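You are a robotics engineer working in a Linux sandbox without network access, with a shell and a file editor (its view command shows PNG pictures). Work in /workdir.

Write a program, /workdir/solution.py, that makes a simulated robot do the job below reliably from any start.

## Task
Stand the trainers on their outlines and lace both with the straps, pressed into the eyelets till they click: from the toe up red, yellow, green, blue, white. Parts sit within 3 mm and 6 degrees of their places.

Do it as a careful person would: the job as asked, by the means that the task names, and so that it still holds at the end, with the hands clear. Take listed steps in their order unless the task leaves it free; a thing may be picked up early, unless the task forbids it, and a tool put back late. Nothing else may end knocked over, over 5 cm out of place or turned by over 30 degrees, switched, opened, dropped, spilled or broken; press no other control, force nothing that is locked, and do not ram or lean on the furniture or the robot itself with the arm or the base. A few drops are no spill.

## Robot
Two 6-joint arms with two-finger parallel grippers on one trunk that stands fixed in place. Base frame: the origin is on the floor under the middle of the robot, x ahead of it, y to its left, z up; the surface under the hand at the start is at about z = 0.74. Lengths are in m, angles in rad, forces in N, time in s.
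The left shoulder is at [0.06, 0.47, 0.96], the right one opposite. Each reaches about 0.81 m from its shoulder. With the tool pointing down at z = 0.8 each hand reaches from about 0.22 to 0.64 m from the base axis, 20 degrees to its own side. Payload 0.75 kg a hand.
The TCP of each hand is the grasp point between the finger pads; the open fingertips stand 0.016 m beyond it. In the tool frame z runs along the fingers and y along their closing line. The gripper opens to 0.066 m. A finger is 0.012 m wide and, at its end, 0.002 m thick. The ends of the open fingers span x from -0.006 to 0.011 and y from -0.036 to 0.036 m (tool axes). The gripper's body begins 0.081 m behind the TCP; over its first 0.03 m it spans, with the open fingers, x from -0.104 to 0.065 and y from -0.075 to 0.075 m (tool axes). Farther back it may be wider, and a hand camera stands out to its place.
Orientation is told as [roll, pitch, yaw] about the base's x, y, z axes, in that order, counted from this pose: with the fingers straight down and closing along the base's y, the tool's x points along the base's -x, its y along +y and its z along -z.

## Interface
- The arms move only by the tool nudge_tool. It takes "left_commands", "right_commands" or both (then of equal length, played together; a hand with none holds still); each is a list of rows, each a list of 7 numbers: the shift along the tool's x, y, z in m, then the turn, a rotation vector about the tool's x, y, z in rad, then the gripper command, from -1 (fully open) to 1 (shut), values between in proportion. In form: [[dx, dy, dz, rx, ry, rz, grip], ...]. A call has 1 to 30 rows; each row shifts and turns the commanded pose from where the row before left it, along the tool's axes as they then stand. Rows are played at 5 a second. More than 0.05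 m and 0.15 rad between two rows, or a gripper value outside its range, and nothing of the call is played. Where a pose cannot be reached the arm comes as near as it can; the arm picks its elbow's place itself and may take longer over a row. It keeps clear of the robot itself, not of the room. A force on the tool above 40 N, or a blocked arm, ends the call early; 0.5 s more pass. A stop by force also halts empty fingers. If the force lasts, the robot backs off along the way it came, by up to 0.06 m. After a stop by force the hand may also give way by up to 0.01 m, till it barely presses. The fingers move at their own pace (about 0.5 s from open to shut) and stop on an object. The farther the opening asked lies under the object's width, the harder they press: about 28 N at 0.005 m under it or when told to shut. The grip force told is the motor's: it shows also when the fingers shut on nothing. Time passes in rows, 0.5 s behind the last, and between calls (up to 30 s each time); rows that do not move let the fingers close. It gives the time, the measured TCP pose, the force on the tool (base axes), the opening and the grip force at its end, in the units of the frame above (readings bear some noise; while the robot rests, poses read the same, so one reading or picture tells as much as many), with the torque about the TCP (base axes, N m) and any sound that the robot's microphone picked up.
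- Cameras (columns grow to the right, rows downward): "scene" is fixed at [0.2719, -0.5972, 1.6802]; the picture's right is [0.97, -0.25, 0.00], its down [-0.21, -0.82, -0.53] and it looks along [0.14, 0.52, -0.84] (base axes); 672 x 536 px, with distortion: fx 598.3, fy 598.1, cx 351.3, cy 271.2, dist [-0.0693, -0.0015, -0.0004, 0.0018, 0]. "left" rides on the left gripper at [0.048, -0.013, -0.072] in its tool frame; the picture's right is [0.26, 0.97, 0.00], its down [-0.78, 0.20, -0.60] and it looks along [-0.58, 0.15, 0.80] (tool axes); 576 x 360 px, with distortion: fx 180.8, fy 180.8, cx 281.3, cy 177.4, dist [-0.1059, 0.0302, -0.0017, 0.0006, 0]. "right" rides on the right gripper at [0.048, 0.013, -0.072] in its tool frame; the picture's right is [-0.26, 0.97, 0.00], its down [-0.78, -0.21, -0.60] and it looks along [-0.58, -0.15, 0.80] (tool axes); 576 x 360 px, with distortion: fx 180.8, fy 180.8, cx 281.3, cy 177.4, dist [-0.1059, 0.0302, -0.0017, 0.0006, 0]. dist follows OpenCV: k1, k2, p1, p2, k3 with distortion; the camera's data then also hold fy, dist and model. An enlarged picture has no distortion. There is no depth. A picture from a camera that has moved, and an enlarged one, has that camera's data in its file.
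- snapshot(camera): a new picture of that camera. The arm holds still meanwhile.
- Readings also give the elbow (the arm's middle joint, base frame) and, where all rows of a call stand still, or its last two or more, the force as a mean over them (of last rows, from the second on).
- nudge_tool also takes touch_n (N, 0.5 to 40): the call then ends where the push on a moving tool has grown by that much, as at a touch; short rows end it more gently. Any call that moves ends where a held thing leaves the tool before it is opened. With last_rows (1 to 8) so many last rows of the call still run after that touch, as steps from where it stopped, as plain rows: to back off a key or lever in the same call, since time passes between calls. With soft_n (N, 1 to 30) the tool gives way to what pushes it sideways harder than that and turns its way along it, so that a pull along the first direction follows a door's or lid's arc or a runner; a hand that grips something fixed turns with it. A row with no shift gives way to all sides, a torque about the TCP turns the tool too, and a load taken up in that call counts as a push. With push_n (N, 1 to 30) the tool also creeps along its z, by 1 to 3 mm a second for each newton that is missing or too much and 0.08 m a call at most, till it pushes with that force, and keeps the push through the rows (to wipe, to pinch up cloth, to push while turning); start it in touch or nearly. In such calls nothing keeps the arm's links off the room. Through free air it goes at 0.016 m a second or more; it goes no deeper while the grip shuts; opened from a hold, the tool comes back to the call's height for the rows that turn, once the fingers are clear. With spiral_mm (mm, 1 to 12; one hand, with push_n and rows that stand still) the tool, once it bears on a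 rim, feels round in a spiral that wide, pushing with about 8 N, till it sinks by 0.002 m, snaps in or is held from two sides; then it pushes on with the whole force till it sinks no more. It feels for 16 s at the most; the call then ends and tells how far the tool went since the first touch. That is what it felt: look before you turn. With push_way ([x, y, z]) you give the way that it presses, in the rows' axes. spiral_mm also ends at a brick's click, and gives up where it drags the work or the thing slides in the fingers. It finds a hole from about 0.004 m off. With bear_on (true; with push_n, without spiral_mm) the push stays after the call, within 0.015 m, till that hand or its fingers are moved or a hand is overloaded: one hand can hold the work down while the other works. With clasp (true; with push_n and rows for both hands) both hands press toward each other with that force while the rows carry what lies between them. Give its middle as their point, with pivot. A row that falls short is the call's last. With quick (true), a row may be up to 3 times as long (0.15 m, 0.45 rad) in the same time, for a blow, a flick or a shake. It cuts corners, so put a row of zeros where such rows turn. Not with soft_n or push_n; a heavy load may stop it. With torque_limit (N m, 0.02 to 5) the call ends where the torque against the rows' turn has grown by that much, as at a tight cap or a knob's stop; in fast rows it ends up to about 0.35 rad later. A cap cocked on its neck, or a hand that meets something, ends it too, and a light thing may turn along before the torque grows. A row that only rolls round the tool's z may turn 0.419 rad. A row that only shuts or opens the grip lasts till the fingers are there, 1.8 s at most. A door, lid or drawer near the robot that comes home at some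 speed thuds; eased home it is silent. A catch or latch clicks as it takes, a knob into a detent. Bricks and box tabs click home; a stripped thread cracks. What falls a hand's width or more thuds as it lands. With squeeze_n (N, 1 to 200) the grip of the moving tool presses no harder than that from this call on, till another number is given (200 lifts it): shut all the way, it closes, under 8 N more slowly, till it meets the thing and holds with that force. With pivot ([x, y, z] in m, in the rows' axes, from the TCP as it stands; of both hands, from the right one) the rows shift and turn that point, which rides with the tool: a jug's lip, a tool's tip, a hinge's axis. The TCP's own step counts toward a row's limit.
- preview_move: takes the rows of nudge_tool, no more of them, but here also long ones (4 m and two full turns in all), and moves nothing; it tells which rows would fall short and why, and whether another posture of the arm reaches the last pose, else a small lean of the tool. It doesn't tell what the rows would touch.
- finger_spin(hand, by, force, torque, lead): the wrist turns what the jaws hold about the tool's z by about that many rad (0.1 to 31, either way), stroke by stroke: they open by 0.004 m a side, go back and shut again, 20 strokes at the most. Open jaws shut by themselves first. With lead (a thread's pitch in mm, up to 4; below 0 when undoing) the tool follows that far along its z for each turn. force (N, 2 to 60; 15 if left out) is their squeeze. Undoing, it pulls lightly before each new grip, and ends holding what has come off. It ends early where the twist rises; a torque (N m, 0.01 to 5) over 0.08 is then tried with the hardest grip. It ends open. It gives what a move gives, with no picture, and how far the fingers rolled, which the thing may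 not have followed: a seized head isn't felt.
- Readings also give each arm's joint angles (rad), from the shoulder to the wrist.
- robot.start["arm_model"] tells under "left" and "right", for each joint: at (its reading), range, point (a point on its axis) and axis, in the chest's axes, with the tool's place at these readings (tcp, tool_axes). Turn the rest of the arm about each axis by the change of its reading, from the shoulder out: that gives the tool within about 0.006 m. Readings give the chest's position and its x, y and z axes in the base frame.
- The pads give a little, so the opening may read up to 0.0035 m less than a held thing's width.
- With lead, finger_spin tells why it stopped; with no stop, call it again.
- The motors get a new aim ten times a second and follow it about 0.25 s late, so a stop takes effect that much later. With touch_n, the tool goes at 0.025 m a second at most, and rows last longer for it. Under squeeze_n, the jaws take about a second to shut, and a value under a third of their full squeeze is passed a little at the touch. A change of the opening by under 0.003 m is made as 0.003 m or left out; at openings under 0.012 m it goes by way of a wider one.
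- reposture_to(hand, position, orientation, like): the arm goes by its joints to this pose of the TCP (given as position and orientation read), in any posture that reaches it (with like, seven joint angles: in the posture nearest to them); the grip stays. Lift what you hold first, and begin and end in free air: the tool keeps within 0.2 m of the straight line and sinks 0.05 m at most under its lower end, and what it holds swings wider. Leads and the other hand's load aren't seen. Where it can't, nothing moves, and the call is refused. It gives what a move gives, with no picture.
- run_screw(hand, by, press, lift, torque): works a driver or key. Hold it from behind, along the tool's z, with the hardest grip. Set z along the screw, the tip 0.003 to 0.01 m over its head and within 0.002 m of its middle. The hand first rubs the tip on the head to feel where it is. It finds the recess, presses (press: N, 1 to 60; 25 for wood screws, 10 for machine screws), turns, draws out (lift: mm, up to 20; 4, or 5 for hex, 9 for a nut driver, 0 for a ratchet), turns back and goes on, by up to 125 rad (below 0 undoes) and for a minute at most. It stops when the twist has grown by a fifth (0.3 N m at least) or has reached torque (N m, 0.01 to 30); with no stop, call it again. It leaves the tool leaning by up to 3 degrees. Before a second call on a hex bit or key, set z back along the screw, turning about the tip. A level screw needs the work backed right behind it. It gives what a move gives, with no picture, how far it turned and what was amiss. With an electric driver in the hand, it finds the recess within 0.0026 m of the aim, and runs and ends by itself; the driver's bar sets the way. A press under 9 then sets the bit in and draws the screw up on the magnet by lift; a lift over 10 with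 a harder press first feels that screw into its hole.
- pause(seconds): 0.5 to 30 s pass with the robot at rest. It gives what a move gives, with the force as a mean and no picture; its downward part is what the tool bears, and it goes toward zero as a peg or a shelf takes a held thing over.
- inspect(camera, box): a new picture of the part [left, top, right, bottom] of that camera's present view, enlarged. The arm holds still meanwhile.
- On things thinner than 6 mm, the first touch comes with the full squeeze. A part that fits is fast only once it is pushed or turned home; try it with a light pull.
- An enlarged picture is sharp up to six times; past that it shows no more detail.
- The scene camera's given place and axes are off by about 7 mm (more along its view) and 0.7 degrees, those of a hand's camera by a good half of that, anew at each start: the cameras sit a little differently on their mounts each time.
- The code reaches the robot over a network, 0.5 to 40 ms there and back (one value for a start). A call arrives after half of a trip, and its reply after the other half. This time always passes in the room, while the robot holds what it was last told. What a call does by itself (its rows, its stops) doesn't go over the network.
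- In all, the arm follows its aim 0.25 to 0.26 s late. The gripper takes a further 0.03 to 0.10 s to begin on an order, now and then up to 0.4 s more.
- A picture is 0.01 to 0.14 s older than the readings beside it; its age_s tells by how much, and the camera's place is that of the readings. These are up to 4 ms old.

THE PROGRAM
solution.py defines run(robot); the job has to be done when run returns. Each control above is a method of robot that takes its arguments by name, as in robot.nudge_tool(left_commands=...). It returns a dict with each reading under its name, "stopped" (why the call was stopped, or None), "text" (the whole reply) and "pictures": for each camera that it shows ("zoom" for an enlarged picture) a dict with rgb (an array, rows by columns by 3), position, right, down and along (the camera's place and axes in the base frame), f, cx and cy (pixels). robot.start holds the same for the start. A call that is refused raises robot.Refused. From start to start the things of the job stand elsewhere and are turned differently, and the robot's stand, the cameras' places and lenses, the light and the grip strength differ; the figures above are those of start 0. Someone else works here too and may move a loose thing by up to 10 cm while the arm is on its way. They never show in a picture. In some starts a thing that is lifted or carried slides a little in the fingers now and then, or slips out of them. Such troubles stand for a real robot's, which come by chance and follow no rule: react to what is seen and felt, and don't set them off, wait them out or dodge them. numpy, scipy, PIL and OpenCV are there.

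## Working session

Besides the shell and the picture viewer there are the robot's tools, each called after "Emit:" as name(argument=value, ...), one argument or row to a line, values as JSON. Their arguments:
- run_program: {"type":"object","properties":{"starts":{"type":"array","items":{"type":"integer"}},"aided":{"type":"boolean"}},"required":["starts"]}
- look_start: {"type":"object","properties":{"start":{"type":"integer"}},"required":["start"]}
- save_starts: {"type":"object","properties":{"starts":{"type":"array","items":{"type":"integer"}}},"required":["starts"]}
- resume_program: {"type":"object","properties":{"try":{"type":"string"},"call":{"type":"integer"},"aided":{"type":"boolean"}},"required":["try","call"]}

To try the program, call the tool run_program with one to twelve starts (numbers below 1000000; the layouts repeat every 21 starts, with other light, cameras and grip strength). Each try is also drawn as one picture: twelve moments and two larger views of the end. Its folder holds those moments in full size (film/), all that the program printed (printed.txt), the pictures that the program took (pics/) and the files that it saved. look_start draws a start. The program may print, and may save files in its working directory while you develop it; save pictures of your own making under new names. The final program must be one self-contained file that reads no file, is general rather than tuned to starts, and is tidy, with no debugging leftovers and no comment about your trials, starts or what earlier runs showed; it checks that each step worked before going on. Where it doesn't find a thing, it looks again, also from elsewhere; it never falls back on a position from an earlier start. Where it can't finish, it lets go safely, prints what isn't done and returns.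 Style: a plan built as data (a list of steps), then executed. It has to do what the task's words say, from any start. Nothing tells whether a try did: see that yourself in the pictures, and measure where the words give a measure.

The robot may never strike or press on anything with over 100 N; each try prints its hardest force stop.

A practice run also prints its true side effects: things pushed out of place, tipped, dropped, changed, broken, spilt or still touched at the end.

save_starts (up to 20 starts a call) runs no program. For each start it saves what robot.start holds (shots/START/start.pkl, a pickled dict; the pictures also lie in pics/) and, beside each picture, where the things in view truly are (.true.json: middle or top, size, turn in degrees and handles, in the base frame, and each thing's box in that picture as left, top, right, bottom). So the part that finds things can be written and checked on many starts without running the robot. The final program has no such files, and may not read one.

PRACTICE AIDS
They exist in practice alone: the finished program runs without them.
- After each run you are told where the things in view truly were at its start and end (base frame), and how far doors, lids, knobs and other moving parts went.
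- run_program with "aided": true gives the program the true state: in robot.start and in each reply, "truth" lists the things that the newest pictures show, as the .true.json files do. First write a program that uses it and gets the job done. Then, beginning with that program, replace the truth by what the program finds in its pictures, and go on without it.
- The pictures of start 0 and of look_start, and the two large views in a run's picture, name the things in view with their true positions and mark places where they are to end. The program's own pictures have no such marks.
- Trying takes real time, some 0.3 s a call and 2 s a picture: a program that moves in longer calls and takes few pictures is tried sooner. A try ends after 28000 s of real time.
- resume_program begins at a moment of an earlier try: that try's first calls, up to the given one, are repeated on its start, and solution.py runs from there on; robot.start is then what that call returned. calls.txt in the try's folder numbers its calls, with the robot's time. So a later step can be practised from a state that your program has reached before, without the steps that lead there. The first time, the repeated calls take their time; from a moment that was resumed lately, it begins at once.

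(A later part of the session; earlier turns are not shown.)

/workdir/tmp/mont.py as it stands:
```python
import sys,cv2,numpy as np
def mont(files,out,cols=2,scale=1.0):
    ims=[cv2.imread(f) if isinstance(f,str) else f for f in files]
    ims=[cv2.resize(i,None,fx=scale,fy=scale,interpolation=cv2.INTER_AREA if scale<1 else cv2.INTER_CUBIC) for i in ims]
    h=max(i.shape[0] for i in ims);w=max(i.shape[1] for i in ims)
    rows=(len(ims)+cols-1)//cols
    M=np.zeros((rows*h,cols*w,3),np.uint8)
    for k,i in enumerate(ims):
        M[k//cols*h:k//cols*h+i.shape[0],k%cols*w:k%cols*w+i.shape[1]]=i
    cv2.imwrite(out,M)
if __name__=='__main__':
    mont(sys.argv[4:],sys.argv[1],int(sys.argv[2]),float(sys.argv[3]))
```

View /workdir/tmp/a.png

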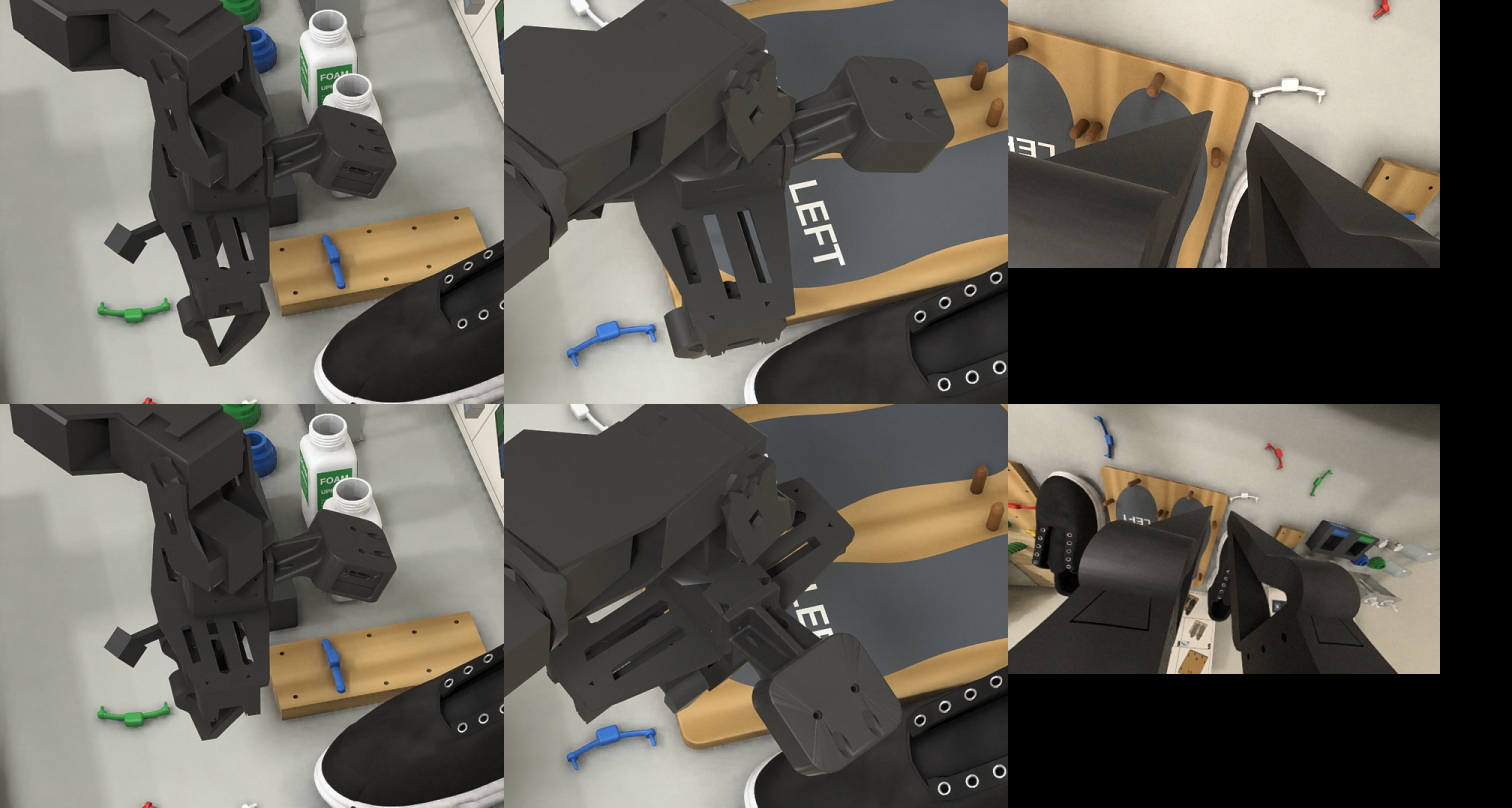

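```bash
mkdir -p /workdir/dev; cd /workdir; cat > dev/lib.py <<'E'
import numpy as np, cv2, pickle, time
from scipy.spatial.transform import Rotation as Rot
np.set_printoptions(precision=4,suppress=True,linewidth=200)
DOWN=np.diag([-1.,1,-1])
def rv(v): return Rot.from_rotvec(np.asarray(v,float)).as_matrix()
def lg(R): return Rot.from_matrix(R).as_rotvec()
def T(R=None,p=None):
    M=np.eye(4)
    if R is not None: M[:3,:3]=R
    if p is not None: M[:3,3]=p
    return M
def inv(M): return T(M[:3,:3].T,-M[:3,:3].T@M[:3,3])
def app(M,P): return np.asarray(P)@M[:3,:3].T+M[:3,3]
def unit(v): v=np.asarray(v,float); return v/np.linalg.norm(v,axis=-1,keepdims=True)
def rpy(o): return Rot.from_euler('xyz',o).as_matrix()@DOWN
def pose(r,h): return T(rpy(r[h+'_orientation']),r[h+'_position'])
def frame(z,y,p):
    z=unit(z); y=unit(np.asarray(y,float)-z*np.dot(y,z)); return T(np.c_[np.cross(y,z),y,z],p)
def rows_between(A,B,grip,step=0.03,turn=0.12,n=None):
    d=np.linalg.norm(B[:3,3]-A[:3,3]); w=lg(A[:3,:3].T@B[:3,:3])
    n=n or max(1,int(np.ceil(max(d/step,np.linalg.norm(w)/turn))))
    rows=[];cur=A
    for k in range(1,n+1):
        nx=T(A[:3,:3]@rv(w*k/n),A[:3,3]+(B[:3,3]-A[:3,3])*k/n)
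        D=inv(cur)@nx; rows.append([*D[:3,3],*lg(D[:3,:3]),grip]); cur=nx
    return [[float(x) for x in r] for r in rows]
class Kin:
    def __init__(s,m,chest):
        s.q0=np.array(m['at']); s.pt=np.array(m['point'])+chest; s.ax=np.array(m['axis']); s.rng=np.array(m['range'])
        U,_,V=np.linalg.svd(np.array(m['tool_axes']).T); s.T0=T(U@V,np.array(m['tcp'])+chest)
    def fk(s,q):
        M=np.eye(4)
        for i in (0,1,3,4,5,6):
            R=rv(unit(s.ax[i])*(q[i]-s.q0[i])); M=M@T(R,s.pt[i]-R@s.pt[i])
        return M@s.T0
def camT(p):
    U,_,V=np.linalg.svd(np.c_[p['right'],p['down'],p['along']]); return T(U@V,p['position'])
def Kof(p): return np.array([[p['f'],0,p['cx']],[0,p.get('fy',p['f']),p['cy']],[0,0,1.]])
def proj(p,P,C=None):
    C=camT(p) if C is None else C
    Q=app(inv(C),np.atleast_2d(P))
    return cv2.projectPoints(Q.reshape(-1,1,3),np.zeros(3),np.zeros(3),Kof(p),np.array(p.get('dist',np.zeros(5)),float))[0].reshape(-1,2)
def rays(p,uv):
    n=cv2.undistortPointsIter(np.asarray(uv,float).reshape(-1,1,2),Kof(p),np.array(p.get('dist',np.zeros(5)),float),None,None,(3,50,1e-9)).reshape(-1,2)
    return np.c_[n,np.ones(len(n))]
def onplane(p,uv,z,C=None):
    C=camT(p) if C is None else C
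    d=rays(p,uv)@C[:3,:3].T
    return C[:3,3]+d*((z-C[2,3])/d[:,2])[:,None]
def loadpic(path):
    import json
    p=json.load(open(path[:-4]+'.json')); p['rgb']=cv2.imread(path)[...,::-1].copy(); return p
E
cat > solution.py <<'E'
import sys; sys.path.insert(0,'/workdir/dev')
from lib import *
def run(robot):
    r=robot.start; h='right'
    K=Kin(r['arm_model'][h],np.array([0,0,0.96]))
    cmd=pose(r,h)
    def go(B,**k):
        nonlocal cmd
        t=time.time()
        rows=rows_between(cmd,B,-1.0)
        r=robot.nudge_tool(right_commands=rows,**k); cmd=B
        P=pose(r,h); F=K.fk(r['right_joint angles'])
        print(len(rows),'cmd',B[:3,3],'err mm',((P[:3,3]-B[:3,3])*1e3).round(1),'deg',np.degrees(lg(P[:3,:3]@B[:3,:3].T)).round(2),'fk',((F[:3,3]-P[:3,3])*1e3).round(1),'F',r['right_contact_force'],r['stopped'],'t',r['t'],round(time.time()-t,1))
        return r
    B=T(DOWN,[0.45,-0.25,0.95]); go(B)
    for i in range(2): go(B)
    for d in ([1,0,0],[-1,0,0],[0,0,1],[0,0,-1],[0,1,0]):
        for i in range(6):
            B=T(None,np.array(d)*0.001)@B; go(B)
    for p in ([0.3,-0.25,0.85],[0.3,-0.1,0.85],[0.35,-0.35,0.95],[0.55,-0.3,0.95]):
        go(T(DOWN,p))
    print(go(cmd)['text'])
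E
```

```text
(no output)
```

Emit:
run_program(
  starts=[0],
)

```text
start 0: the program ran to its end; ended at 34 s after 38 calls; force stops 0; side effects: none; picture: runs/005_start0/film.png
truly, at the start (base frame, m): washed left trainer middle [0.566, -0.241, 0.801], turned 89.0 degrees; washed right trainer middle [0.59, 0.174, 0.801], turned 87.0 degrees; red lace strap middle [0.525, -0.363, 0.757], turned -90.0 degrees; yellow lace strap middle [0.605, -0.363, 0.757], turned -90.0 degrees; green lace strap middle [0.697, -0.355, 0.744], turned -44.0 degrees; blue lace strap middle [0.339, -0.15, 0.744], turned -175.0 degrees; white lace strap middle [0.356, -0.347, 0.744], turned 43.0 degrees; red lace strap middle [0.286, 0.176, 0.744], turned -124.0 degrees; green lace strap middle [0.307, 0.299, 0.744], turned -9.0 degrees; blue lace strap middle [0.485, 0.303, 0.757], turned -90.0 degrees; white lace strap middle [0.386, 0.144, 0.744], turned -74.0 degrees; tongue of the washed left trainer middle [0.568, -0.243, 0.828], turned to -0.0 degrees (shut 0.0, open 50.0); tongue of the washed right trainer middle [0.592, 0.175, 0.828], turned to -0.0 degrees (shut 0.0, open 50.0); pleated air filter middle [0.435, -0.53, 0.75], turned -90.0 degrees; cartridge cap middle [0.6, -0.457, 0.753], turned -90.0 degrees; filter grille middle [0.518, -0.53, 0.747], turned -90.0 degrees
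truly, at the end (base frame, m): washed left trainer middle [0.566, -0.241, 0.801], turned 89.0 degrees; washed right trainer middle [0.59, 0.174, 0.801], turned 87.0 degrees; red lace strap middle [0.525, -0.363, 0.757], turned -90.0 degrees; yellow lace strap middle [0.605, -0.363, 0.757], turned -90.0 degrees; green lace strap middle [0.697, -0.355, 0.744], turned -44.0 degrees; blue lace strap middle [0.339, -0.15, 0.744], turned -175.0 degrees; white lace strap middle [0.356, -0.347, 0.744], turned 43.0 degrees; red lace strap middle [0.286, 0.176, 0.744], turned -124.0 degrees; green lace strap middle [0.307, 0.299, 0.744], turned -9.0 degrees; blue lace strap middle [0.485, 0.303, 0.757], turned -90.0 degrees; white lace strap middle [0.386, 0.144, 0.744], turned -74.0 degrees; tongue of the washed left trainer middle [0.568, -0.243, 0.828], turned to -0.0 degrees (shut 0.0, open 50.0); cartridge cap middle [0.6, -0.457, 0.753], turned -90.0 degrees; scent cartridge middle [0.685, -0.46, 0.765], turned -90.0 degrees; tongue of the washed right trainer middle [0.592, 0.175, 0.828], turned to -0.0 degrees (shut 0.0, open 50.0); shoe nozzle middle [0.613, -0.534, 0.774], turned -110.0 degrees
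truly, parts that move: tongue of the washed left trainer turns from 0 (shut) to 50 (open) degrees: -0 at the start, -0 to -0 on the way, -0 at the end; tongue of the washed right trainer turns from 0 (shut) to 50 (open) degrees: -0 at the start, -0 to -0 on the way, -0 at the end
52 -0.11] fk [ 0.5 -0.4  0.1] F [8.2, 4.8, 2.9] None t 20.0 1.6
1 cmd [ 0.45 -0.25  0.95] err mm [ 1.4  0.6 -0.1] deg [-0.11  0.29 -0.11] fk [ 0.5 -0.6 -0.1] F [7.9, 5.0, 4.8] None t 20.8 1.5
1 cmd [ 0.45  -0.249  0.95 ] err mm [ 1.1 -0.8 -1. ] deg [-0.11  0.4  -0.06] fk [ 0.4 -0.4 -0. ] F [6.4, 2.6, 1.6] None t 21.5 2.2
1 cmd [ 0.45  -0.248  0.95 ] err mm [ 0.8 -1.3 -1.1] deg [-0.11  0.4  -0.17] fk [ 0.2 -0.1  0.1] F [1.8, -0.9, 1.0] None t 22.2 1.4
1 cmd [ 0.45  -0.247  0.95 ] err mm [ 0.5 -1.6 -1.1] deg [-0.11  0.4  -0.17] fk [ 0.1 -0.   0.1] F [2.0, -0.2, 0.9] None t 23.0 1.7
1 cmd [ 0.45  -0.246  0.95 ] err mm [ 0.1 -1.7 -1. ] deg [-0.11  0.29 -0.17] fk [-0.2  0.2 -0. ] F [-3.8, -2.9, -1.8] None t 23.7 1.6
1 cmd [ 0.45  -0.245  0.95 ] err mm [-0.6 -1.7 -0.9] deg [-0.11  0.29 -0.11] fk [ 0.1  0.  -0.1] F [-4.4, -3.7, -0.9] None t 24.5 1.6
1 cmd [ 0.45  -0.244  0.95 ] err mm [-0.8 -2.  -0.6] deg [-0.11  0.29 -0.11] fk [ 0.1  0.2 -0.1] F [-9.0, -6.1, -3.2] None t 25.2 1.5
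7 cmd [ 0.3  -0.25  0.85] err mm [ 0.  -0.7 -5.1] deg [-0.8   0.8  -0.17] fk [ 0.1 -0.2 -0. ] F [11.6, 9.8, -4.6] None t 27.2 3.7
5 cmd [ 0.3  -0.1   0.85] err mm [ 4.6 -3.   2.6] deg [-0.   -0.29 -0.23] fk [ 0.6 -0.   0.2] F [-8.8, -14.4, -0.3] None t 28.7 3.6
10 cmd [ 0.35 -0.35  0.95] err mm [ 0.8  2.8 -3.5] deg [-0.11  0.4   0.06] fk [-0.2  0.4 -0. ] F [13.7, 6.1, -1.9] None t 31.3 5.5
7 cmd [ 0.55 -0.3   0.95] err mm [-2.9  1.6  1. ] deg [0.11 0.   0.  ] fk [-0.1  0.4 -0.3] F [-23.6, -7.7, -5.1] None t 33.2 3.8
1 cmd [ 0.55 -0.3   0.95] err mm [-1.7  2.   1.1] deg [0.11 0.   0.  ] fk [ 0.3 -0.5  0.2] F [-24.5, -7.3, -5.3] None t 34.0 2.1
t: 34.0
left_position: [0.3474, 0.0686, 0.9697]
left_orientation: [0.012, 0.009, 0.0]
left_contact_force: [0.1, 0.4, 0.3]
left_mean force: [-0.6, 0.42, 0.15]
left_moment: [0.05, -0.03, 0.01]
left_gripper_width: 0.066
left_finger_force: 0.1
left_joint angles: [0.949, 0.506, 0.0, 1.145, 0.0, 1.506, 0.949]
left_elbow: [0.1752, 0.309, 1.1929]
right_position: [0.5483, -0.298, 0.9511]
right_orientation: [0.002, 0.0, 0.0]
right_contact_force: [-24.5, -7.3, -5.3]
right_mean force: [-24.81, -7.96, -5.88]
right_moment: [0.0, -0.43, -0.01]
right_gripper_width: 0.066
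right_finger_force: 0.1
right_joint angles: [0.337, 0.599, 0.0, 1.049, 0.002, 1.492, 0.337]
right_elbow: [0.266, -0.3981, 1.174]
right joints allow a turn about the tool's z of: [2.618, -3.316]
chest position: [-0.0001, 0.0001, 0.96]
chest axes: [[1.0, 0.0, 0.0], [0.0, 1.0, 0.0], [0.0, 0.0, 1.0]]
```

```bash
cd /workdir; head -38 $(ls -d runs/* | tail -1)/printed.txt
```

```text
4 cmd [ 0.45 -0.25  0.95] err mm [-2.6 -1.4  2.9] deg [-0.11  0.29 -0.11] fk [-0.3 -0.3 -0.5] F [-15.7, -8.3, -2.2] None t 1.4 3.0
1 cmd [ 0.45 -0.25  0.95] err mm [-1.4 -1.1  2.3] deg [-0.11  0.29 -0.11] fk [-0.3  0.2  0.3] F [-15.5, -8.7, -2.6] None t 2.1 1.5
1 cmd [ 0.45 -0.25  0.95] err mm [-1.1 -1.   2.4] deg [ 0.    0.17 -0.11] fk [ 0.2 -0.5  0.2] F [-14.7, -7.3, -2.1] None t 2.9 1.8
1 cmd [ 0.451 -0.25   0.95 ] err mm [-1.9 -1.   2.5] deg [ 0.    0.17 -0.11] fk [ 0.5 -0.3 -0.2] F [-14.5, -7.4, -2.2] None t 3.6 1.6
1 cmd [ 0.452 -0.25   0.95 ] err mm [-2.4 -0.6  2.1] deg [ 0.    0.17 -0.11] fk [ 0.2 -0.5  0.1] F [-16.2, -8.6, -3.0] None t 4.4 1.6
1 cmd [ 0.453 -0.25   0.95 ] err mm [-2.3 -0.1  2.7] deg [ 0.11  0.11 -0.11] fk [ 0.5 -0.2  0.3] F [-17.5, -7.7, -3.4] None t 5.1 1.5
1 cmd [ 0.454 -0.25   0.95 ] err mm [-2.2 -0.3  2.3] deg [ 0.11  0.11 -0.11] fk [ 0.3 -0.1 -0.2] F [-16.7, -8.3, -2.6] None t 5.9 2.3
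1 cmd [ 0.455 -0.25   0.95 ] err mm [-2.   0.2  2.9] deg [ 0.11 -0.11 -0.11] fk [0.3 0.1 0.2] F [-17.1, -8.8, -4.6] None t 6.6 1.7
1 cmd [ 0.456 -0.25   0.95 ] err mm [-2.3  0.7  2.5] deg [ 0.11 -0.11 -0.11] fk [-0.3 -0.3 -0.6] F [-16.7, -7.9, -3.9] None t 7.3 1.8
1 cmd [ 0.455 -0.25   0.95 ] err mm [-1.   0.8  2.4] deg [ 0.11 -0.11 -0.11] fk [-0.2 -0.2 -0.8] F [-16.3, -8.1, -4.8] None t 8.1 1.5
1 cmd [ 0.454 -0.25   0.95 ] err mm [0.  0.8 2.4] deg [ 0.11 -0.11 -0.11] fk [-0.2 -0.2 -0.8] F [-2.1, -0.8, 1.0] None t 8.8 1.7
1 cmd [ 0.453 -0.25   0.95 ] err mm [1.  0.7 2.3] deg [ 0.11 -0.11 -0.11] fk [-0.2 -0.1 -0.7] F [5.1, 3.6, 4.8] None t 9.6 1.5
1 cmd [ 0.452 -0.25   0.95 ] err mm [1.5 0.4 1.3] deg [ 0.11 -0.   -0.11] fk [ 0.2  0.1 -0.3] F [8.5, 4.3, 4.8] None t 10.3 1.6
1 cmd [ 0.451 -0.25   0.95 ] err mm [ 2.1 -0.3  0.6] deg [ 0.    0.11 -0.11] fk [-0.1  0.4 -0.5] F [7.6, 4.0, 4.9] None t 11.1 2.4
1 cmd [ 0.45 -0.25  0.95] err mm [ 2.2 -0.3 -0.4] deg [-0.11  0.29 -0.11] fk [-0.1 -0.1 -0.7] F [10.5, 4.7, 6.3] None t 11.8 1.6
1 cmd [ 0.45  -0.25   0.951] err mm [ 2.1 -0.3 -1.5] deg [-0.11  0.29 -0.11] fk [-0.  -0.1 -0.6] F [4.1, 2.3, 1.6] None t 12.6 1.5
1 cmd [ 0.45  -0.25   0.952] err mm [ 1.8  0.2 -2.6] deg [-0.11  0.29 -0.17] fk [ 0.  -0.2 -0.5] F [7.1, 2.2, 0.9] None t 13.3 1.5
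1 cmd [ 0.45  -0.25   0.953] err mm [ 1.7  0.2 -3.6] deg [-0.11  0.29 -0.17] fk [ 0.1 -0.2 -0.5] F [0.4, -0.7, -2.7] None t 14.1 1.5
1 cmd [ 0.45  -0.25   0.954] err mm [ 1.2  0.1 -4.8] deg [-0.11  0.4  -0.23] fk [ 0.3 -0.3 -0.3] F [1.6, -0.3, -1.7] None t 14.8 1.7
1 cmd [ 0.45  -0.25   0.955] err mm [ 0.5 -0.3 -5.5] deg [-0.29  0.63 -0.11] fk [ 0.5 -0.2 -0.5] F [-6.8, -4.7, -5.6] None t 15.6 1.6
1 cmd [ 0.45  -0.25   0.956] err mm [ 0.2 -0.4 -6.3] deg [-0.29  0.75 -0.11] fk [ 0.1 -0.5  0.2] F [-2.2, -2.6, -4.5] None t 16.3 2.4
1 cmd [ 0.45  -0.25   0.955] err mm [ 0.3 -0.4 -5.2] deg [-0.29  0.75 -0.11] fk [-0.  -0.5  0.1] F [2.1, 0.9, -2.0] None t 17.0 1.5
1 cmd [ 0.45  -0.25   0.954] err mm [ 0.3 -0.4 -4.1] deg [-0.29  0.75 -0.11] fk [-0.  -0.5 -0. ] F [3.4, 1.9, 0.9] None t 17.8 1.8
1 cmd [ 0.45  -0.25   0.953] err mm [ 0.2 -0.3 -3.1] deg [-0.29  0.75 -0.11] fk [ 0.1 -0.6 -0. ] F [5.2, 3.1, 1.3] None t 18.5 1.8
1 cmd [ 0.45  -0.25   0.952] err mm [ 0.2 -0.3 -2.1] deg [-0.29  0.75 -0.11] fk [ 0.4 -0.4 -0. ] F [5.2, 2.4, 2.1] None t 19.3 1.6
1 cmd [ 0.45  -0.25   0.951] err mm [ 0.5 -0.1 -1.2] deg [-0.17  0.52 -0.11] fk [ 0.5 -0.4  0.1] F [8.2, 4.8, 2.9] None t 20.0 1.6
1 cmd [ 0.45 -0.25  0.95] err mm [ 1.4  0.6 -0.1] deg [-0.11  0.29 -0.11] fk [ 0.5 -0.6 -0.1] F [7.9, 5.0, 4.8] None t 20.8 1.5
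1 cmd [ 0.45  -0.249  0.95 ] err mm [ 1.1 -0.8 -1. ] deg [-0.11  0.4  -0.06] fk [ 0.4 -0.4 -0. ] F [6.4, 2.6, 1.6] None t 21.5 2.2
1 cmd [ 0.45  -0.248  0.95 ] err mm [ 0.8 -1.3 -1.1] deg [-0.11  0.4  -0.17] fk [ 0.2 -0.1  0.1] F [1.8, -0.9, 1.0] None t 22.2 1.4
1 cmd [ 0.45  -0.247  0.95 ] err mm [ 0.5 -1.6 -1.1] deg [-0.11  0.4  -0.17] fk [ 0.1 -0.   0.1] F [2.0, -0.2, 0.9] None t 23.0 1.7
1 cmd [ 0.45  -0.246  0.95 ] err mm [ 0.1 -1.7 -1. ] deg [-0.11  0.29 -0.17] fk [-0.2  0.2 -0. ] F [-3.8, -2.9, -1.8] None t 23.7 1.6
1 cmd [ 0.45  -0.245  0.95 ] err mm [-0.6 -1.7 -0.9] deg [-0.11  0.29 -0.11] fk [ 0.1  0.  -0.1] F [-4.4, -3.7, -0.9] None t 24.5 1.6
1 cmd [ 0.45  -0.244  0.95 ] err mm [-0.8 -2.  -0.6] deg [-0.11  0.29 -0.11] fk [ 0.1  0.2 -0.1] F [-9.0, -6.1, -3.2] None t 25.2 1.5
7 cmd [ 0.3  -0.25  0.85] err mm [ 0.  -0.7 -5.1] deg [-0.8   0.8  -0.17] fk [ 0.1 -0.2 -0. ] F [11.6, 9.8, -4.6] None t 27.2 3.7
5 cmd [ 0.3  -0.1   0.85] err mm [ 4.6 -3.   2.6] deg [-0.   -0.29 -0.23] fk [ 0.6 -0.   0.2] F [-8.8, -14.4, -0.3] None t 28.7 3.6
10 cmd [ 0.35 -0.35  0.95] err mm [ 0.8  2.8 -3.5] deg [-0.11  0.4   0.06] fk [-0.2  0.4 -0. ] F [13.7, 6.1, -1.9] None t 31.3 5.5
7 cmd [ 0.55 -0.3   0.95] err mm [-2.9  1.6  1. ] deg [0.11 0.   0.  ] fk [-0.1  0.4 -0.3] F [-23.6, -7.7, -5.1] None t 33.2 3.8
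1 cmd [ 0.55 -0.3   0.95] err mm [-1.7  2.   1.1] deg [0.11 0.   0.  ] fk [ 0.3 -0.5  0.2] F [-24.5, -7.3, -5.3] None t 34.0 2.1
```

```bash
cd /workdir; cat >> dev/lib.py <<'E'

def Rz(a): c,s=np.cos(a),np.sin(a); return np.array([[c,-s,0],[s,c,0],[0,0,1.]])
def Ry(a): c,s=np.cos(a),np.sin(a); return np.array([[c,0,s],[0,1.,0],[-s,0,c]])
def Rx(a): c,s=np.cos(a),np.sin(a); return np.array([[1.,0,0],[0,c,-s],[0,s,c]])
LO=np.array([-3.05,-1.815,0.3,-3.05,-1.83,-3.05]); HI=np.array([3.05,1.22,3.1,3.05,2.199,3.05])
L1,L2,L3,A0=0.3059,0.3,0.2,0.1974
def SH(h): return np.array([0.06,0.47 if h=='left' else -0.47,0.96])
def fk(h,q):
    R=Rz(q[0]); W=SH(h)+R@(L1*Ry(q[1]+A0)[:,2]+L2*Ry(q[1]+q[2])[:,2])
    R=R@Ry(q[1]+q[2])@Rz(q[3])@Ry(q[4])@Rz(q[5]); return T(R,W+L3*R[:,2])
def ik(h,M,check=True):
    w=M[:3,3]-L3*M[:3,2]-SH(h); d=np.linalg.norm(w); c=(d*d-L1*L1-L2*L2)/(2*L1*L2)
    if c>1 and check: return None
    e=np.arccos(np.clip(c,-1,1)); a=np.arctan2(np.hypot(w[0],w[1]),w[2])-np.arctan2(L2*np.sin(e),L1+L2*np.cos(e))
    q=[np.arctan2(w[1],w[0]),a-A0,e+A0]
    R=(Rz(q[0])@Ry(q[1]+q[2])).T@M[:3,:3]
    q=np.array(q+[np.arctan2(R[1,2],R[0,2]),np.arccos(np.clip(R[2,2],-1,1)),np.arctan2(R[2,1],-R[2,0])])
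    if check and ((q<LO).any() or (q>HI).any()): return None
    return q
def qread(r,h):
    q=np.array(r[h+'_joint angles'])[[0,1,3,4,5,6]]
    return q*np.array([-1,1,1,-1,1,-1]) if h=='left' else q
def campos(h): return np.array([0.048,-0.013 if h=='left' else 0.013,-0.072])
def look_pose(h,target,d,dist,ydir=(0,1,0),ang=14):
    F=frame(d,ydir,np.zeros(3)); R=F[:3,:3]@Ry(np.radians(ang))
    return T(R,np.asarray(target)-unit(d)*dist-R@campos(h))
def dirv(tilt,az): t,a=np.radians([tilt,az]); return np.array([np.sin(t)*np.cos(a),np.sin(t)*np.sin(a),-np.cos(t)])
class Bot:
    def __init__(s,robot):
        s.robot=robot; s.r=robot.start; s.cmd={h:pose(s.r,h) for h in('left','right')}; s.grip={'left':-1.,'right':-1.}; s.log=[]; s.shots=[]
        s.camtool={h:inv(pose(s.r,h))@camT(s.r['pictures'][h]) for h in s.cmd} if s.r.get('pictures') and 'left' in s.r['pictures'] else None
    def go(s,step=0.045,turn=0.14,n=None,opts={},grip={},quiet=False,**tg):
        s.grip.update(grip)
        for h,B in tg.items():
            if ik(h,B) is None: print('UNREACHABLE',h,B[:3,3])
        n=n or max(len(rows_between(s.cmd[h],B,0,step,turn)) for h,B in tg.items())
        rows={h:rows_between(s.cmd[h],B,float(s.grip[h]),n=n) for h,B in tg.items()}
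        for k in range(0,n,30):
            s.r=s.robot.nudge_tool(**{h+'_commands':v[k:k+30] for h,v in rows.items()},**opts)
            if s.r['stopped']: print('STOPPED',s.r['stopped']); break
        s.cmd.update(tg)
        for h,B in tg.items():
            P=pose(s.r,h); s.log.append((h,B,P,qread(s.r,h),s.r['t']))
            if not quiet: print(h,'t',s.r['t'],'cmd',B[:3,3],'err',((P[:3,3]-B[:3,3])*1e3).round(1),np.degrees(lg(P[:3,:3]@B[:3,:3].T)).round(1),'F',s.r[h+'_contact_force'],'w',s.r[h+'_gripper_width'],s.r[h+'_finger_force'],s.r.get('sound',''))
        return s.r
    def at(s,h): return pose(s.r,h)
    def shot(s,name,c,box=None):
        r=s.robot.inspect(camera=c,box=[int(b) for b in box]) if box is not None else s.robot.snapshot(camera=c)
        p=dict(r['pictures']['zoom' if box is not None else c]); p['name']=name; p['cam']=c; p['truth']=r.get('truth')
        p['read']={k:v for k,v in s.r.items() if k not in('pictures','text','truth')}
        s.shots.append(p); cv2.imwrite(f'z_{name}.png',p['rgb'][...,::-1]); return p
    def zoom_at(s,name,c,P,zoom):
        p=dict(s.robot.start['pictures'][c]); H,W=p['rgb'].shape[:2]
        C=camT(p) if c=='scene' else s.at(c)@s.camtool[c]
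        u,v=proj(p,P,C)[0]; w,hh=W/zoom/2,H/zoom/2
        u=np.clip(u,w,W-w); v=np.clip(v,hh,H-hh)
        return s.shot(name,c,[u-w,v-hh,u+w,v+hh])
    def save(s): pickle.dump({'shots':s.shots,'log':s.log,'start':s.robot.start},open('data.pkl','wb'))
E
cat > tmp/t.py <<'E'
import sys; sys.path.insert(0,'dev')
from lib import *
for s in (0,1,5,7):
    d=pickle.load(open(f'shots/{s}/start.pkl','rb'))
    for h in('left','right'):
        print(qread(d,h),ik(h,pose(d,h)), (fk(h,qread(d,h))-pose(d,h))[:3,3])
        C=inv(pose(d,h))@camT(d['pictures'][h]); print(C[:3,3],C[:3,2],d['pictures'][h]['f'],d['pictures'][h]['cx'],d['pictures'][h]['cy'])
d=pickle.load(open(f'shots/1/start.pkl','rb'))
print(onplane(d['pictures']['scene'],[[325,347],[300,243],[463,230]],0.75))
d=pickle.load(open(f'shots/6/start.pkl','rb'))
print(onplane(d['pictures']['scene'],[[268,386],[200,290],[362,232]],0.75))
E
python3 tmp/t.py
cat > solution.py <<'E'
import sys; sys.path.insert(0,'/workdir/dev')
from lib import *
def run(robot):
    b=Bot(robot); tr={t['name']:t for t in robot.start['truth']}
    c={'right':np.array(tr['washed left trainer']['centre']),'left':np.array(tr['washed right trainer']['centre'])}
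    for h in c: c[h][2]=0.84
    sg={'right':1,'left':-1}
    b.go(left=T(DOWN,[0.25,0.40,1.05]),right=T(DOWN,[0.25,-0.40,1.05]))
    b.shot('s0','scene')
    b.zoom_at('s1','scene',[0.56,-0.03,0.76],2.2)
    for h in c: b.zoom_at('s2'+h,'scene',c[h],5)
    k=0
    for tilt,az,dist in [(20,20,0.2),(45,0,0.2),(45,45,0.2),(50,80,0.22),(35,-30,0.2),(15,60,0.3)]:
        tg={h:look_pose(h,c[h],dirv(tilt,az*sg[h]),dist,Rz(np.radians(az*sg[h]))@[0,1,0]) for h in c}
        b.go(**tg)
        for h in c:
            b.shot(f'f{k}{h}',h); b.zoom_at(f'e{k}{h}',h,c[h],3)
        k+=1
    b.go(left=T(DOWN,[0.25,0.40,1.05]),right=T(DOWN,[0.3,-0.30,1.05]))
    t=np.array([0.56,-0.03,0.76])
    for h in ('right','left'):
        for tilt,az,dist in [(25,40,0.36),(45,0,0.36),(45,80,0.36)]:
            b.go(**{h:look_pose(h,t,dirv(tilt,az*sg[h]),dist,Rz(np.radians(az*sg[h]))@[0,1,0],8)})
            b.shot(f'f{k}{h}',h); b.zoom_at(f'b{k}{h}',h,t,1.9); k+=1
        b.go(**{h:T(DOWN,[0.25,-0.40*sg[h],1.05])})
    b.save()
E
```

```text
[-0.951  0.506  1.145  0.002  1.506 -0.949] [-0.9504  0.5039  1.147   0.0013  1.5045 -0.9504] [-0.     -0.0002 -0.0004]
[ 0.049  -0.0126 -0.0732] [-0.5778  0.1525  0.8018] 180.8 281.3 177.4
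[ 0.592  0.065  1.632 -0.002  1.457  0.59 ] [ 0.5921  0.0643  1.6308 -0.0008  1.4579  0.5901] [ 0.0001 -0.0003 -0.0006]
[ 0.0479  0.0146 -0.0729] [-0.5782 -0.1542  0.8012] 180.8 281.3 177.4
[-1.073  0.422  0.984 -0.002  1.749 -1.072] [-1.0734  0.4213  0.9824 -0.0009  1.7509 -1.0735] [ 0.0001 -0.0002 -0.0008]
[ 0.0489 -0.0127 -0.0727] [-0.5775  0.1523  0.8021] 180.8 281.3 177.4
[ 0.62   0.049  1.487 -0.002  1.618  0.618] [ 0.6207  0.0474  1.4877 -0.0021  1.619   0.6196] [ 0.0006  0.0001 -0.0004]
[ 0.0479  0.0136 -0.073 ] [-0.5779 -0.1518  0.8018] 180.8 281.3 177.4
[-1.075  0.426  1.037 -0.002  1.693 -1.075] [-1.0756  0.4244  1.0385 -0.0005  1.6927 -1.0756] [ 0.0001 -0.0003 -0.0003]
[ 0.0475 -0.0126 -0.0729] [-0.5758  0.1547  0.8028] 180.8 281.3 177.4
[0.25  0.204 1.489 0.    1.461 0.248] [0.2498 0.2031 1.4891 0.     1.4618 0.2478] [ 0.0002  0.0001 -0.0004]
[ 0.0477  0.0108 -0.0731] [-0.5767 -0.1515  0.8028] 180.8 281.3 177.4
[-1.056  0.311  1.121  0.002  1.723 -1.054] [-1.0571  0.3076  1.1228  0.0023  1.7213 -1.0567] [ 0.0005 -0.0001 -0.001 ]
[ 0.0486 -0.0126 -0.0729] [-0.5769  0.1521  0.8025] 180.8 281.3 177.4
[0.876 0.129 1.412 0.    1.613 0.876] [ 0.8768  0.1277  1.4124 -0.0004  1.6129  0.8767] [ 0.0003 -0.     -0.0004]
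[ 0.0475  0.014  -0.073 ] [-0.578  -0.1533  0.8015] 180.8 281.3 177.4
[[ 0.4021 -0.1578  0.75  ]
 [ 0.3951  0.1434  0.75  ]
 [ 0.754   0.1218  0.75  ]]
[[ 0.3586 -0.1728  0.75  ]
 [ 0.3588  0.1156  0.75  ]
 [ 0.731   0.1117  0.75  ]]
```

Emit:
run_program(
  starts=[0,7],
  aided=true,
)

```text
start 0: the program ran to its end; ended at 37 s after 56 calls; force stops 0; side effects: none; picture: runs/006_start0/film.png
truly, at the start (base frame, m): washed left trainer middle [0.566, -0.241, 0.801], turned 89.0 degrees; washed right trainer middle [0.59, 0.174, 0.801], turned 87.0 degrees; red lace strap middle [0.525, -0.363, 0.757], turned -90.0 degrees; yellow lace strap middle [0.605, -0.363, 0.757], turned -90.0 degrees; green lace strap middle [0.697, -0.355, 0.744], turned -44.0 degrees; blue lace strap middle [0.339, -0.15, 0.744], turned -175.0 degrees; white lace strap middle [0.356, -0.347, 0.744], turned 43.0 degrees; red lace strap middle [0.286, 0.176, 0.744], turned -124.0 degrees; green lace strap middle [0.307, 0.299, 0.744], turned -9.0 degrees; blue lace strap middle [0.485, 0.303, 0.757], turned -90.0 degrees; white lace strap middle [0.386, 0.144, 0.744], turned -74.0 degrees; tongue of the washed left trainer middle [0.568, -0.243, 0.828], turned to -0.0 degrees (shut 0.0, open 50.0); tongue of the washed right trainer middle [0.592, 0.175, 0.828], turned to -0.0 degrees (shut 0.0, open 50.0); pleated air filter middle [0.435, -0.53, 0.75], turned -90.0 degrees; cartridge cap middle [0.6, -0.457, 0.753], turned -90.0 degrees; filter grille middle [0.518, -0.53, 0.747], turned -90.0 degrees
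truly, at the end (base frame, m): washed left trainer middle [0.566, -0.241, 0.801], turned 89.0 degrees; washed right trainer middle [0.59, 0.174, 0.801], turned 87.0 degrees; red lace strap middle [0.525, -0.363, 0.757], turned -90.0 degrees; yellow lace strap middle [0.605, -0.363, 0.757], turned -90.0 degrees; green lace strap middle [0.697, -0.355, 0.744], turned -44.0 degrees; blue lace strap middle [0.339, -0.15, 0.744], turned -175.0 degrees; white lace strap middle [0.356, -0.347, 0.744], turned 43.0 degrees; red lace strap middle [0.286, 0.176, 0.744], turned -124.0 degrees; yellow lace strap middle [0.735, 0.288, 0.744], turned 64.0 degrees; green lace strap middle [0.307, 0.299, 0.744], turned -9.0 degrees; blue lace strap middle [0.485, 0.303, 0.757], turned -90.0 degrees; white lace strap middle [0.386, 0.144, 0.744], turned -74.0 degrees; blue foam bottle middle [0.53, 0.415, 0.793], turned -90.0 degrees; green foam bottle middle [0.53, 0.505, 0.793], turned -90.0 degrees; tongue of the washed left trainer middle [0.568, -0.243, 0.828], turned to -0.0 degrees (shut 0.0, open 50.0); pump head middle [0.4, 0.598, 0.751], turned -90.0 degrees
truly, parts that move: tongue of the washed left trainer turns from 0 (shut) to 50 (open) degrees: -0 at the start, -0 to -0 on the way, -0 at the end; tongue of the washed right trainer turns from 0 (shut) to 50 (open) degrees: -0 at the start, -0 to -0 on the way, -0 at the end
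[0.5821 0.1907 0.9614] err [-2.   0.2 -2.5] [-0.4  1.   0.1] F [-14.0, 7.7, -3.1] w 0.066 0.0 
right t 6.9 cmd [ 0.5028 -0.254   0.9444] err [ -0.1   0.4 -11.5] [-0.7  1.7 -0.5] F [16.2, 10.2, -0.9] w 0.066 0.1 
left t 6.9 cmd [0.5268 0.187  0.9444] err [ -0.5  -1.1 -13.8] [0.2 1.9 0.2] F [17.7, -13.7, -1.5] w 0.066 0.0 
right t 8.9 cmd [ 0.5305 -0.2949  0.9444] err [-3.   1.2  0.9] [ 0.1 -0.3 -0.1] F [-16.6, -3.6, -2.0] w 0.066 0.1 
left t 8.9 cmd [0.5545 0.2279 0.9444] err [-3.1 -0.9 -3.6] [-0.3  0.5 -0.2] F [-12.3, 4.5, -3.7] w 0.066 0.2 
right t 10.8 cmd [ 0.5636 -0.3293  0.9514] err [-2.7  0.6  1.4] [ 0.2  0.1 -0.3] F [-20.8, -0.6, -2.2] w 0.066 0.0 
left t 10.8 cmd [0.5876 0.2623 0.9514] err [-3.1 -0.3  1.9] [-0.4  0.   0.2] F [-21.2, 4.1, -2.1] w 0.066 0.0 
right t 14.4 cmd [ 0.5213 -0.2302  0.9538] err [-0.4 -0.6  1.2] [ 0.1 -0.3  0.1] F [-16.6, -12.9, -4.3] w 0.066 0.0 
left t 14.4 cmd [0.5453 0.1632 0.9538] err [-1.3  0.1  3.2] [-0.8 -0.1 -0.1] F [-21.5, 18.6, -5.2] w 0.066 0.1 
UNREACHABLE right [ 0.5631 -0.2721  1.0586]
UNREACHABLE left [0.5871 0.2051 1.0586]
right t 16.7 cmd [ 0.5631 -0.2721  1.0586] err [-19.3  17.9 -40.9] [  2.5  -9.  -37.1] F [-17.2, -7.1, -6.2] w 0.066 0.0 
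left t 16.7 cmd [0.5871 0.2051 1.0586] err [-18.9 -18.7 -43. ] [-3.2 -9.2 39.6] F [-13.8, 7.5, -3.4] w 0.066 0.0 
left t 19.6 cmd [0.25 0.4  1.05] err [ -55.7 -275.4 -117.2] [-1.6 -9.9 39.4] F [5.7, -15.9, 0.2] w 0.066 0.1 
right t 19.6 cmd [ 0.3  -0.3   1.05] err [ 26.2 180.4 -92. ] [  0.9  -8.9 -37.4] F [10.8, 17.2, 1.5] w 0.066 0.2 
right t 21.4 cmd [ 0.5031 -0.0947  1.0315] err [ 46.3   9.2 -38.4] [  3.1  -5.4 -45.2] F [-9.1, -8.1, 0.1] w 0.066 0.0 
right t 22.4 cmd [ 0.3871 -0.043   0.9859] err [163.8 -41.5  -1.5] [ 1.6 13.8 -6. ] F [3.7, 2.8, 2.0] w 0.066 0.0 
right t 25.2 cmd [ 0.5428 -0.2025  0.9859] err [112.3 -20.1 -24.5] [  0.4  12.6 -22. ] F [-0.5, 1.4, 3.1] w 0.066 0.1 
right t 28.2 cmd [ 0.25 -0.4   1.05] err [88.1 99.3 42.1] [ -0.1  14.  -22. ] F [15.7, 6.4, 6.3] w 0.066 0.0 
UNREACHABLE left [0.5031 0.0347 1.0315]
left t 30.6 cmd [0.5031 0.0347 1.0315] err [ -6.4  -1.2 -54.8] [-4.2 -4.3 50.2] F [-15.3, 19.3, -4.6] w 0.066 0.1 
left t 31.5 cmd [ 0.3871 -0.017   0.9859] err [110.9  51.6  -9.8] [-3.9 14.6 10.3] F [-7.8, 9.5, 0.0] w 0.066 0.1 
left t 34.2 cmd [0.5428 0.1425 0.9859] err [ 73.5  75.6 -55.7] [-3.7 14.8 10.7] F [-30.2, 6.2, -2.3] w 0.066 0.1 
left t 37.1 cmd [0.25 0.4  1.05] err [60.  29.4  0.6] [-4.6 14.9  9.6] F [14.6, -1.3, 3.3] w 0.066 0.0

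start 7: the program ran to its end; ended at 38 s after 56 calls; force stops 0; side effects: none; picture: runs/006_start7/film.png
truly, at the start (base frame, m): washed left trainer middle [0.571, -0.2, 0.801], turned 90.0 degrees; washed right trainer middle [0.593, 0.212, 0.801], turned 88.0 degrees; red lace strap middle [0.353, -0.072, 0.744], turned -177.0 degrees; yellow lace strap middle [0.363, -0.224, 0.744], turned -50.0 degrees; green lace strap middle [0.263, -0.179, 0.744], turned -9.0 degrees; blue lace strap middle [0.248, -0.293, 0.744], turned -173.0 degrees; white lace strap middle [0.485, -0.313, 0.757], turned -90.0 degrees; red lace strap middle [0.289, 0.396, 0.744], turned 164.0 degrees; yellow lace strap middle [0.625, 0.467, 0.744], turned 6.0 degrees; green lace strap middle [0.737, 0.355, 0.744], turned -155.0 degrees; blue lace strap middle [0.339, 0.117, 0.744], turned 165.0 degrees; white lace strap middle [0.525, 0.353, 0.757], turned -90.0 degrees; tongue of the washed left trainer middle [0.573, -0.202, 0.828], turned to -0.0 degrees (shut 0.0, open 50.0); tongue of the washed right trainer middle [0.595, 0.214, 0.828], turned to -0.0 degrees (shut 0.0, open 50.0)
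truly, at the end (base frame, m): washed left trainer middle [0.571, -0.2, 0.801], turned 90.0 degrees; washed right trainer middle [0.593, 0.212, 0.801], turned 88.0 degrees; red lace strap middle [0.353, -0.072, 0.744], turned -177.0 degrees; yellow lace strap middle [0.363, -0.224, 0.744], turned -50.0 degrees; green lace strap middle [0.263, -0.179, 0.744], turned -9.0 degrees; blue lace strap middle [0.248, -0.293, 0.744], turned -173.0 degrees; white lace strap middle [0.485, -0.313, 0.757], turned -90.0 degrees; red lace strap middle [0.289, 0.396, 0.744], turned 164.0 degrees; yellow lace strap middle [0.625, 0.467, 0.744], turned 6.0 degrees; green lace strap middle [0.737, 0.355, 0.744], turned -155.0 degrees; blue lace strap middle [0.339, 0.117, 0.744], turned 165.0 degrees; white lace strap middle [0.525, 0.353, 0.757], turned -90.0 degrees; pleated air filter middle [0.435, -0.48, 0.75], turned -90.0 degrees; tongue of the washed left trainer middle [0.573, -0.202, 0.828], turned to -0.0 degrees (shut 0.0, open 50.0); filter grille middle [0.518, -0.48, 0.747], turned -90.0 degrees; blue foam bottle middle [0.53, 0.465, 0.793], turned -90.0 degrees
truly, parts that move: tongue of the washed left trainer turns from 0 (shut) to 50 (open) degrees: -0 at the start, -0 to -0 on the way, -0 at the end; tongue of the washed right trainer turns from 0 (shut) to 50 (open) degrees: -0 at the start, -0 to -0 on the way, -0 at the end
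 1.9  2.4] [-0.5  0.6  0.5] F [-23.7, 11.6, -6.5] w 0.0661 0.1 
right t 6.5 cmd [ 0.5078 -0.213   0.9444] err [  0.3  -0.2 -13.5] [-0.8  1.6 -0.5] F [15.8, 10.7, -1.3] w 0.0661 0.1 
left t 6.5 cmd [0.5298 0.225  0.9444] err [  0.3  -0.2 -15.2] [0.3 2.1 0.2] F [15.6, -9.4, -1.6] w 0.0661 0.1 
right t 8.6 cmd [ 0.5355 -0.2539  0.9444] err [-3.1  1.3 -0.7] [0.5 0.1 0.1] F [-14.7, -4.3, -2.7] w 0.0661 0.1 
left t 8.6 cmd [0.5575 0.2659 0.9444] err [-2.6 -1.8  0.6] [-0.7  0.1 -0.2] F [-15.4, 4.3, -1.7] w 0.0661 0.0 
right t 10.4 cmd [ 0.5686 -0.2883  0.9514] err [-2.5  1.  -0.1] [ 0.3  0.3 -0.1] F [-18.7, -1.9, -1.6] w 0.0661 0.1 
left t 10.4 cmd [0.5906 0.3003 0.9514] err [-1.7 -1.3 -0.6] [-0.3  0.3  0.3] F [-18.3, 1.3, -2.2] w 0.0661 0.1 
right t 14.0 cmd [ 0.5263 -0.1892  0.9538] err [-1.  -0.8  1.6] [ 0.3 -0.1  0.2] F [-17.2, -14.6, -4.9] w 0.0661 0.1 
left t 14.0 cmd [0.5483 0.2012 0.9538] err [-1.3  0.6  1.5] [-0.7  0.4 -0.1] F [-17.8, 13.8, -2.8] w 0.0661 0.0 
UNREACHABLE right [ 0.5681 -0.2311  1.0586]
UNREACHABLE left [0.5901 0.2431 1.0586]
right t 16.7 cmd [ 0.5681 -0.2311  1.0586] err [-12.8  10.9 -29.3] [  0.9  -4.6 -22.3] F [-22.0, -11.5, -9.1] w 0.0661 0.0 
left t 16.7 cmd [0.5901 0.2431 1.0586] err [-14.2 -14.3 -31.4] [-2.3 -6.2 28.1] F [-5.5, 2.7, 1.7] w 0.0661 0.0 
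left t 19.6 cmd [0.25 0.4  1.05] err [ -41.6 -191.1  -80.1] [-1.1 -6.6 27.9] F [5.8, -11.1, 1.6] w 0.0661 0.0 
right t 19.6 cmd [ 0.3  -0.3   1.05] err [-11.6 118.8 -57.5] [  0.7  -4.7 -22. ] F [10.0, 12.0, 2.5] w 0.0661 0.1 
right t 21.9 cmd [ 0.5031 -0.0947  1.0315] err [ 38.4  23.2 -29. ] [  1.2  -4.3 -23.7] F [-9.1, -7.7, -1.9] w 0.0661 0.0 
right t 23.7 cmd [ 0.3871 -0.043   0.9859] err [ 94.2  41.6 -17. ] [  1.   -0.2 -14.4] F [-2.7, -5.5, 1.6] w 0.0661 0.0 
right t 26.4 cmd [ 0.5428 -0.2025  0.9859] err [ 45.5   8.2 -21.8] [  0.5   0.  -14.8] F [-19.9, -6.4, -2.3] w 0.0661 0.2 
right t 29.4 cmd [ 0.25 -0.4   1.05] err [  9.4  88.  -27.6] [  0.4  -0.3 -14.2] F [10.4, 7.4, 1.9] w 0.0661 0.0 
UNREACHABLE left [0.5031 0.0347 1.0315]
left t 31.8 cmd [0.5031 0.0347 1.0315] err [  6.4  15.4 -33.3] [-2.2 -2.4 36.6] F [-10.0, 9.5, -1.4] w 0.0661 0.0 
left t 32.6 cmd [ 0.3871 -0.017   0.9859] err [117.8  58.9   8.2] [-1.  15.2 -0.1] F [-8.2, 10.3, -0.3] w 0.0661 0.1 
left t 35.2 cmd [0.5428 0.1425 0.9859] err [ 78.2  25.  -28.6] [ 1.3 15.2 17. ] F [-13.6, 3.3, -0.2] w 0.0661 0.2 
left t 38.2 cmd [0.25 0.4  1.05] err [ 49.4 -73.2  54.8] [ 1.3 15.4 16.8] F [12.1, -6.3, 5.7] w 0.0661 0.0
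```

```bash
cd /workdir; ls -ld --time-style=full-iso runs/*/z_s0.png runs/*/data.pkl
```

```text
-rw-r--r-- 1 agent agent 29150396 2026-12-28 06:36:36.510293637 +0000 runs/006_start0/data.pkl
-rw-r--r-- 1 agent agent   527293 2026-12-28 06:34:41.322289667 +0000 runs/006_start0/z_s0.png
-rw-r--r-- 1 agent agent 29149157 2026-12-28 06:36:41.810293819 +0000 runs/006_start7/data.pkl
-rw-r--r-- 1 agent agent   520754 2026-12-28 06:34:43.274289734 +0000 runs/006_start7/z_s0.png
```

```bash
cd /workdir/runs/006_start0; python3 ../../tmp/mont.py ../../tmp/a.png 3 0.85 z_e0right.png z_e1right.png z_e2right.png z_e3right.png z_e4right.png z_e5right.png z_f0right.png z_f6right.png z_f9left.png; python3 ../../tmp/mont.py ../../tmp/b.png 2 1 z_s1.png ../006_start7/z_s1.png
```

```text
(no output)
```

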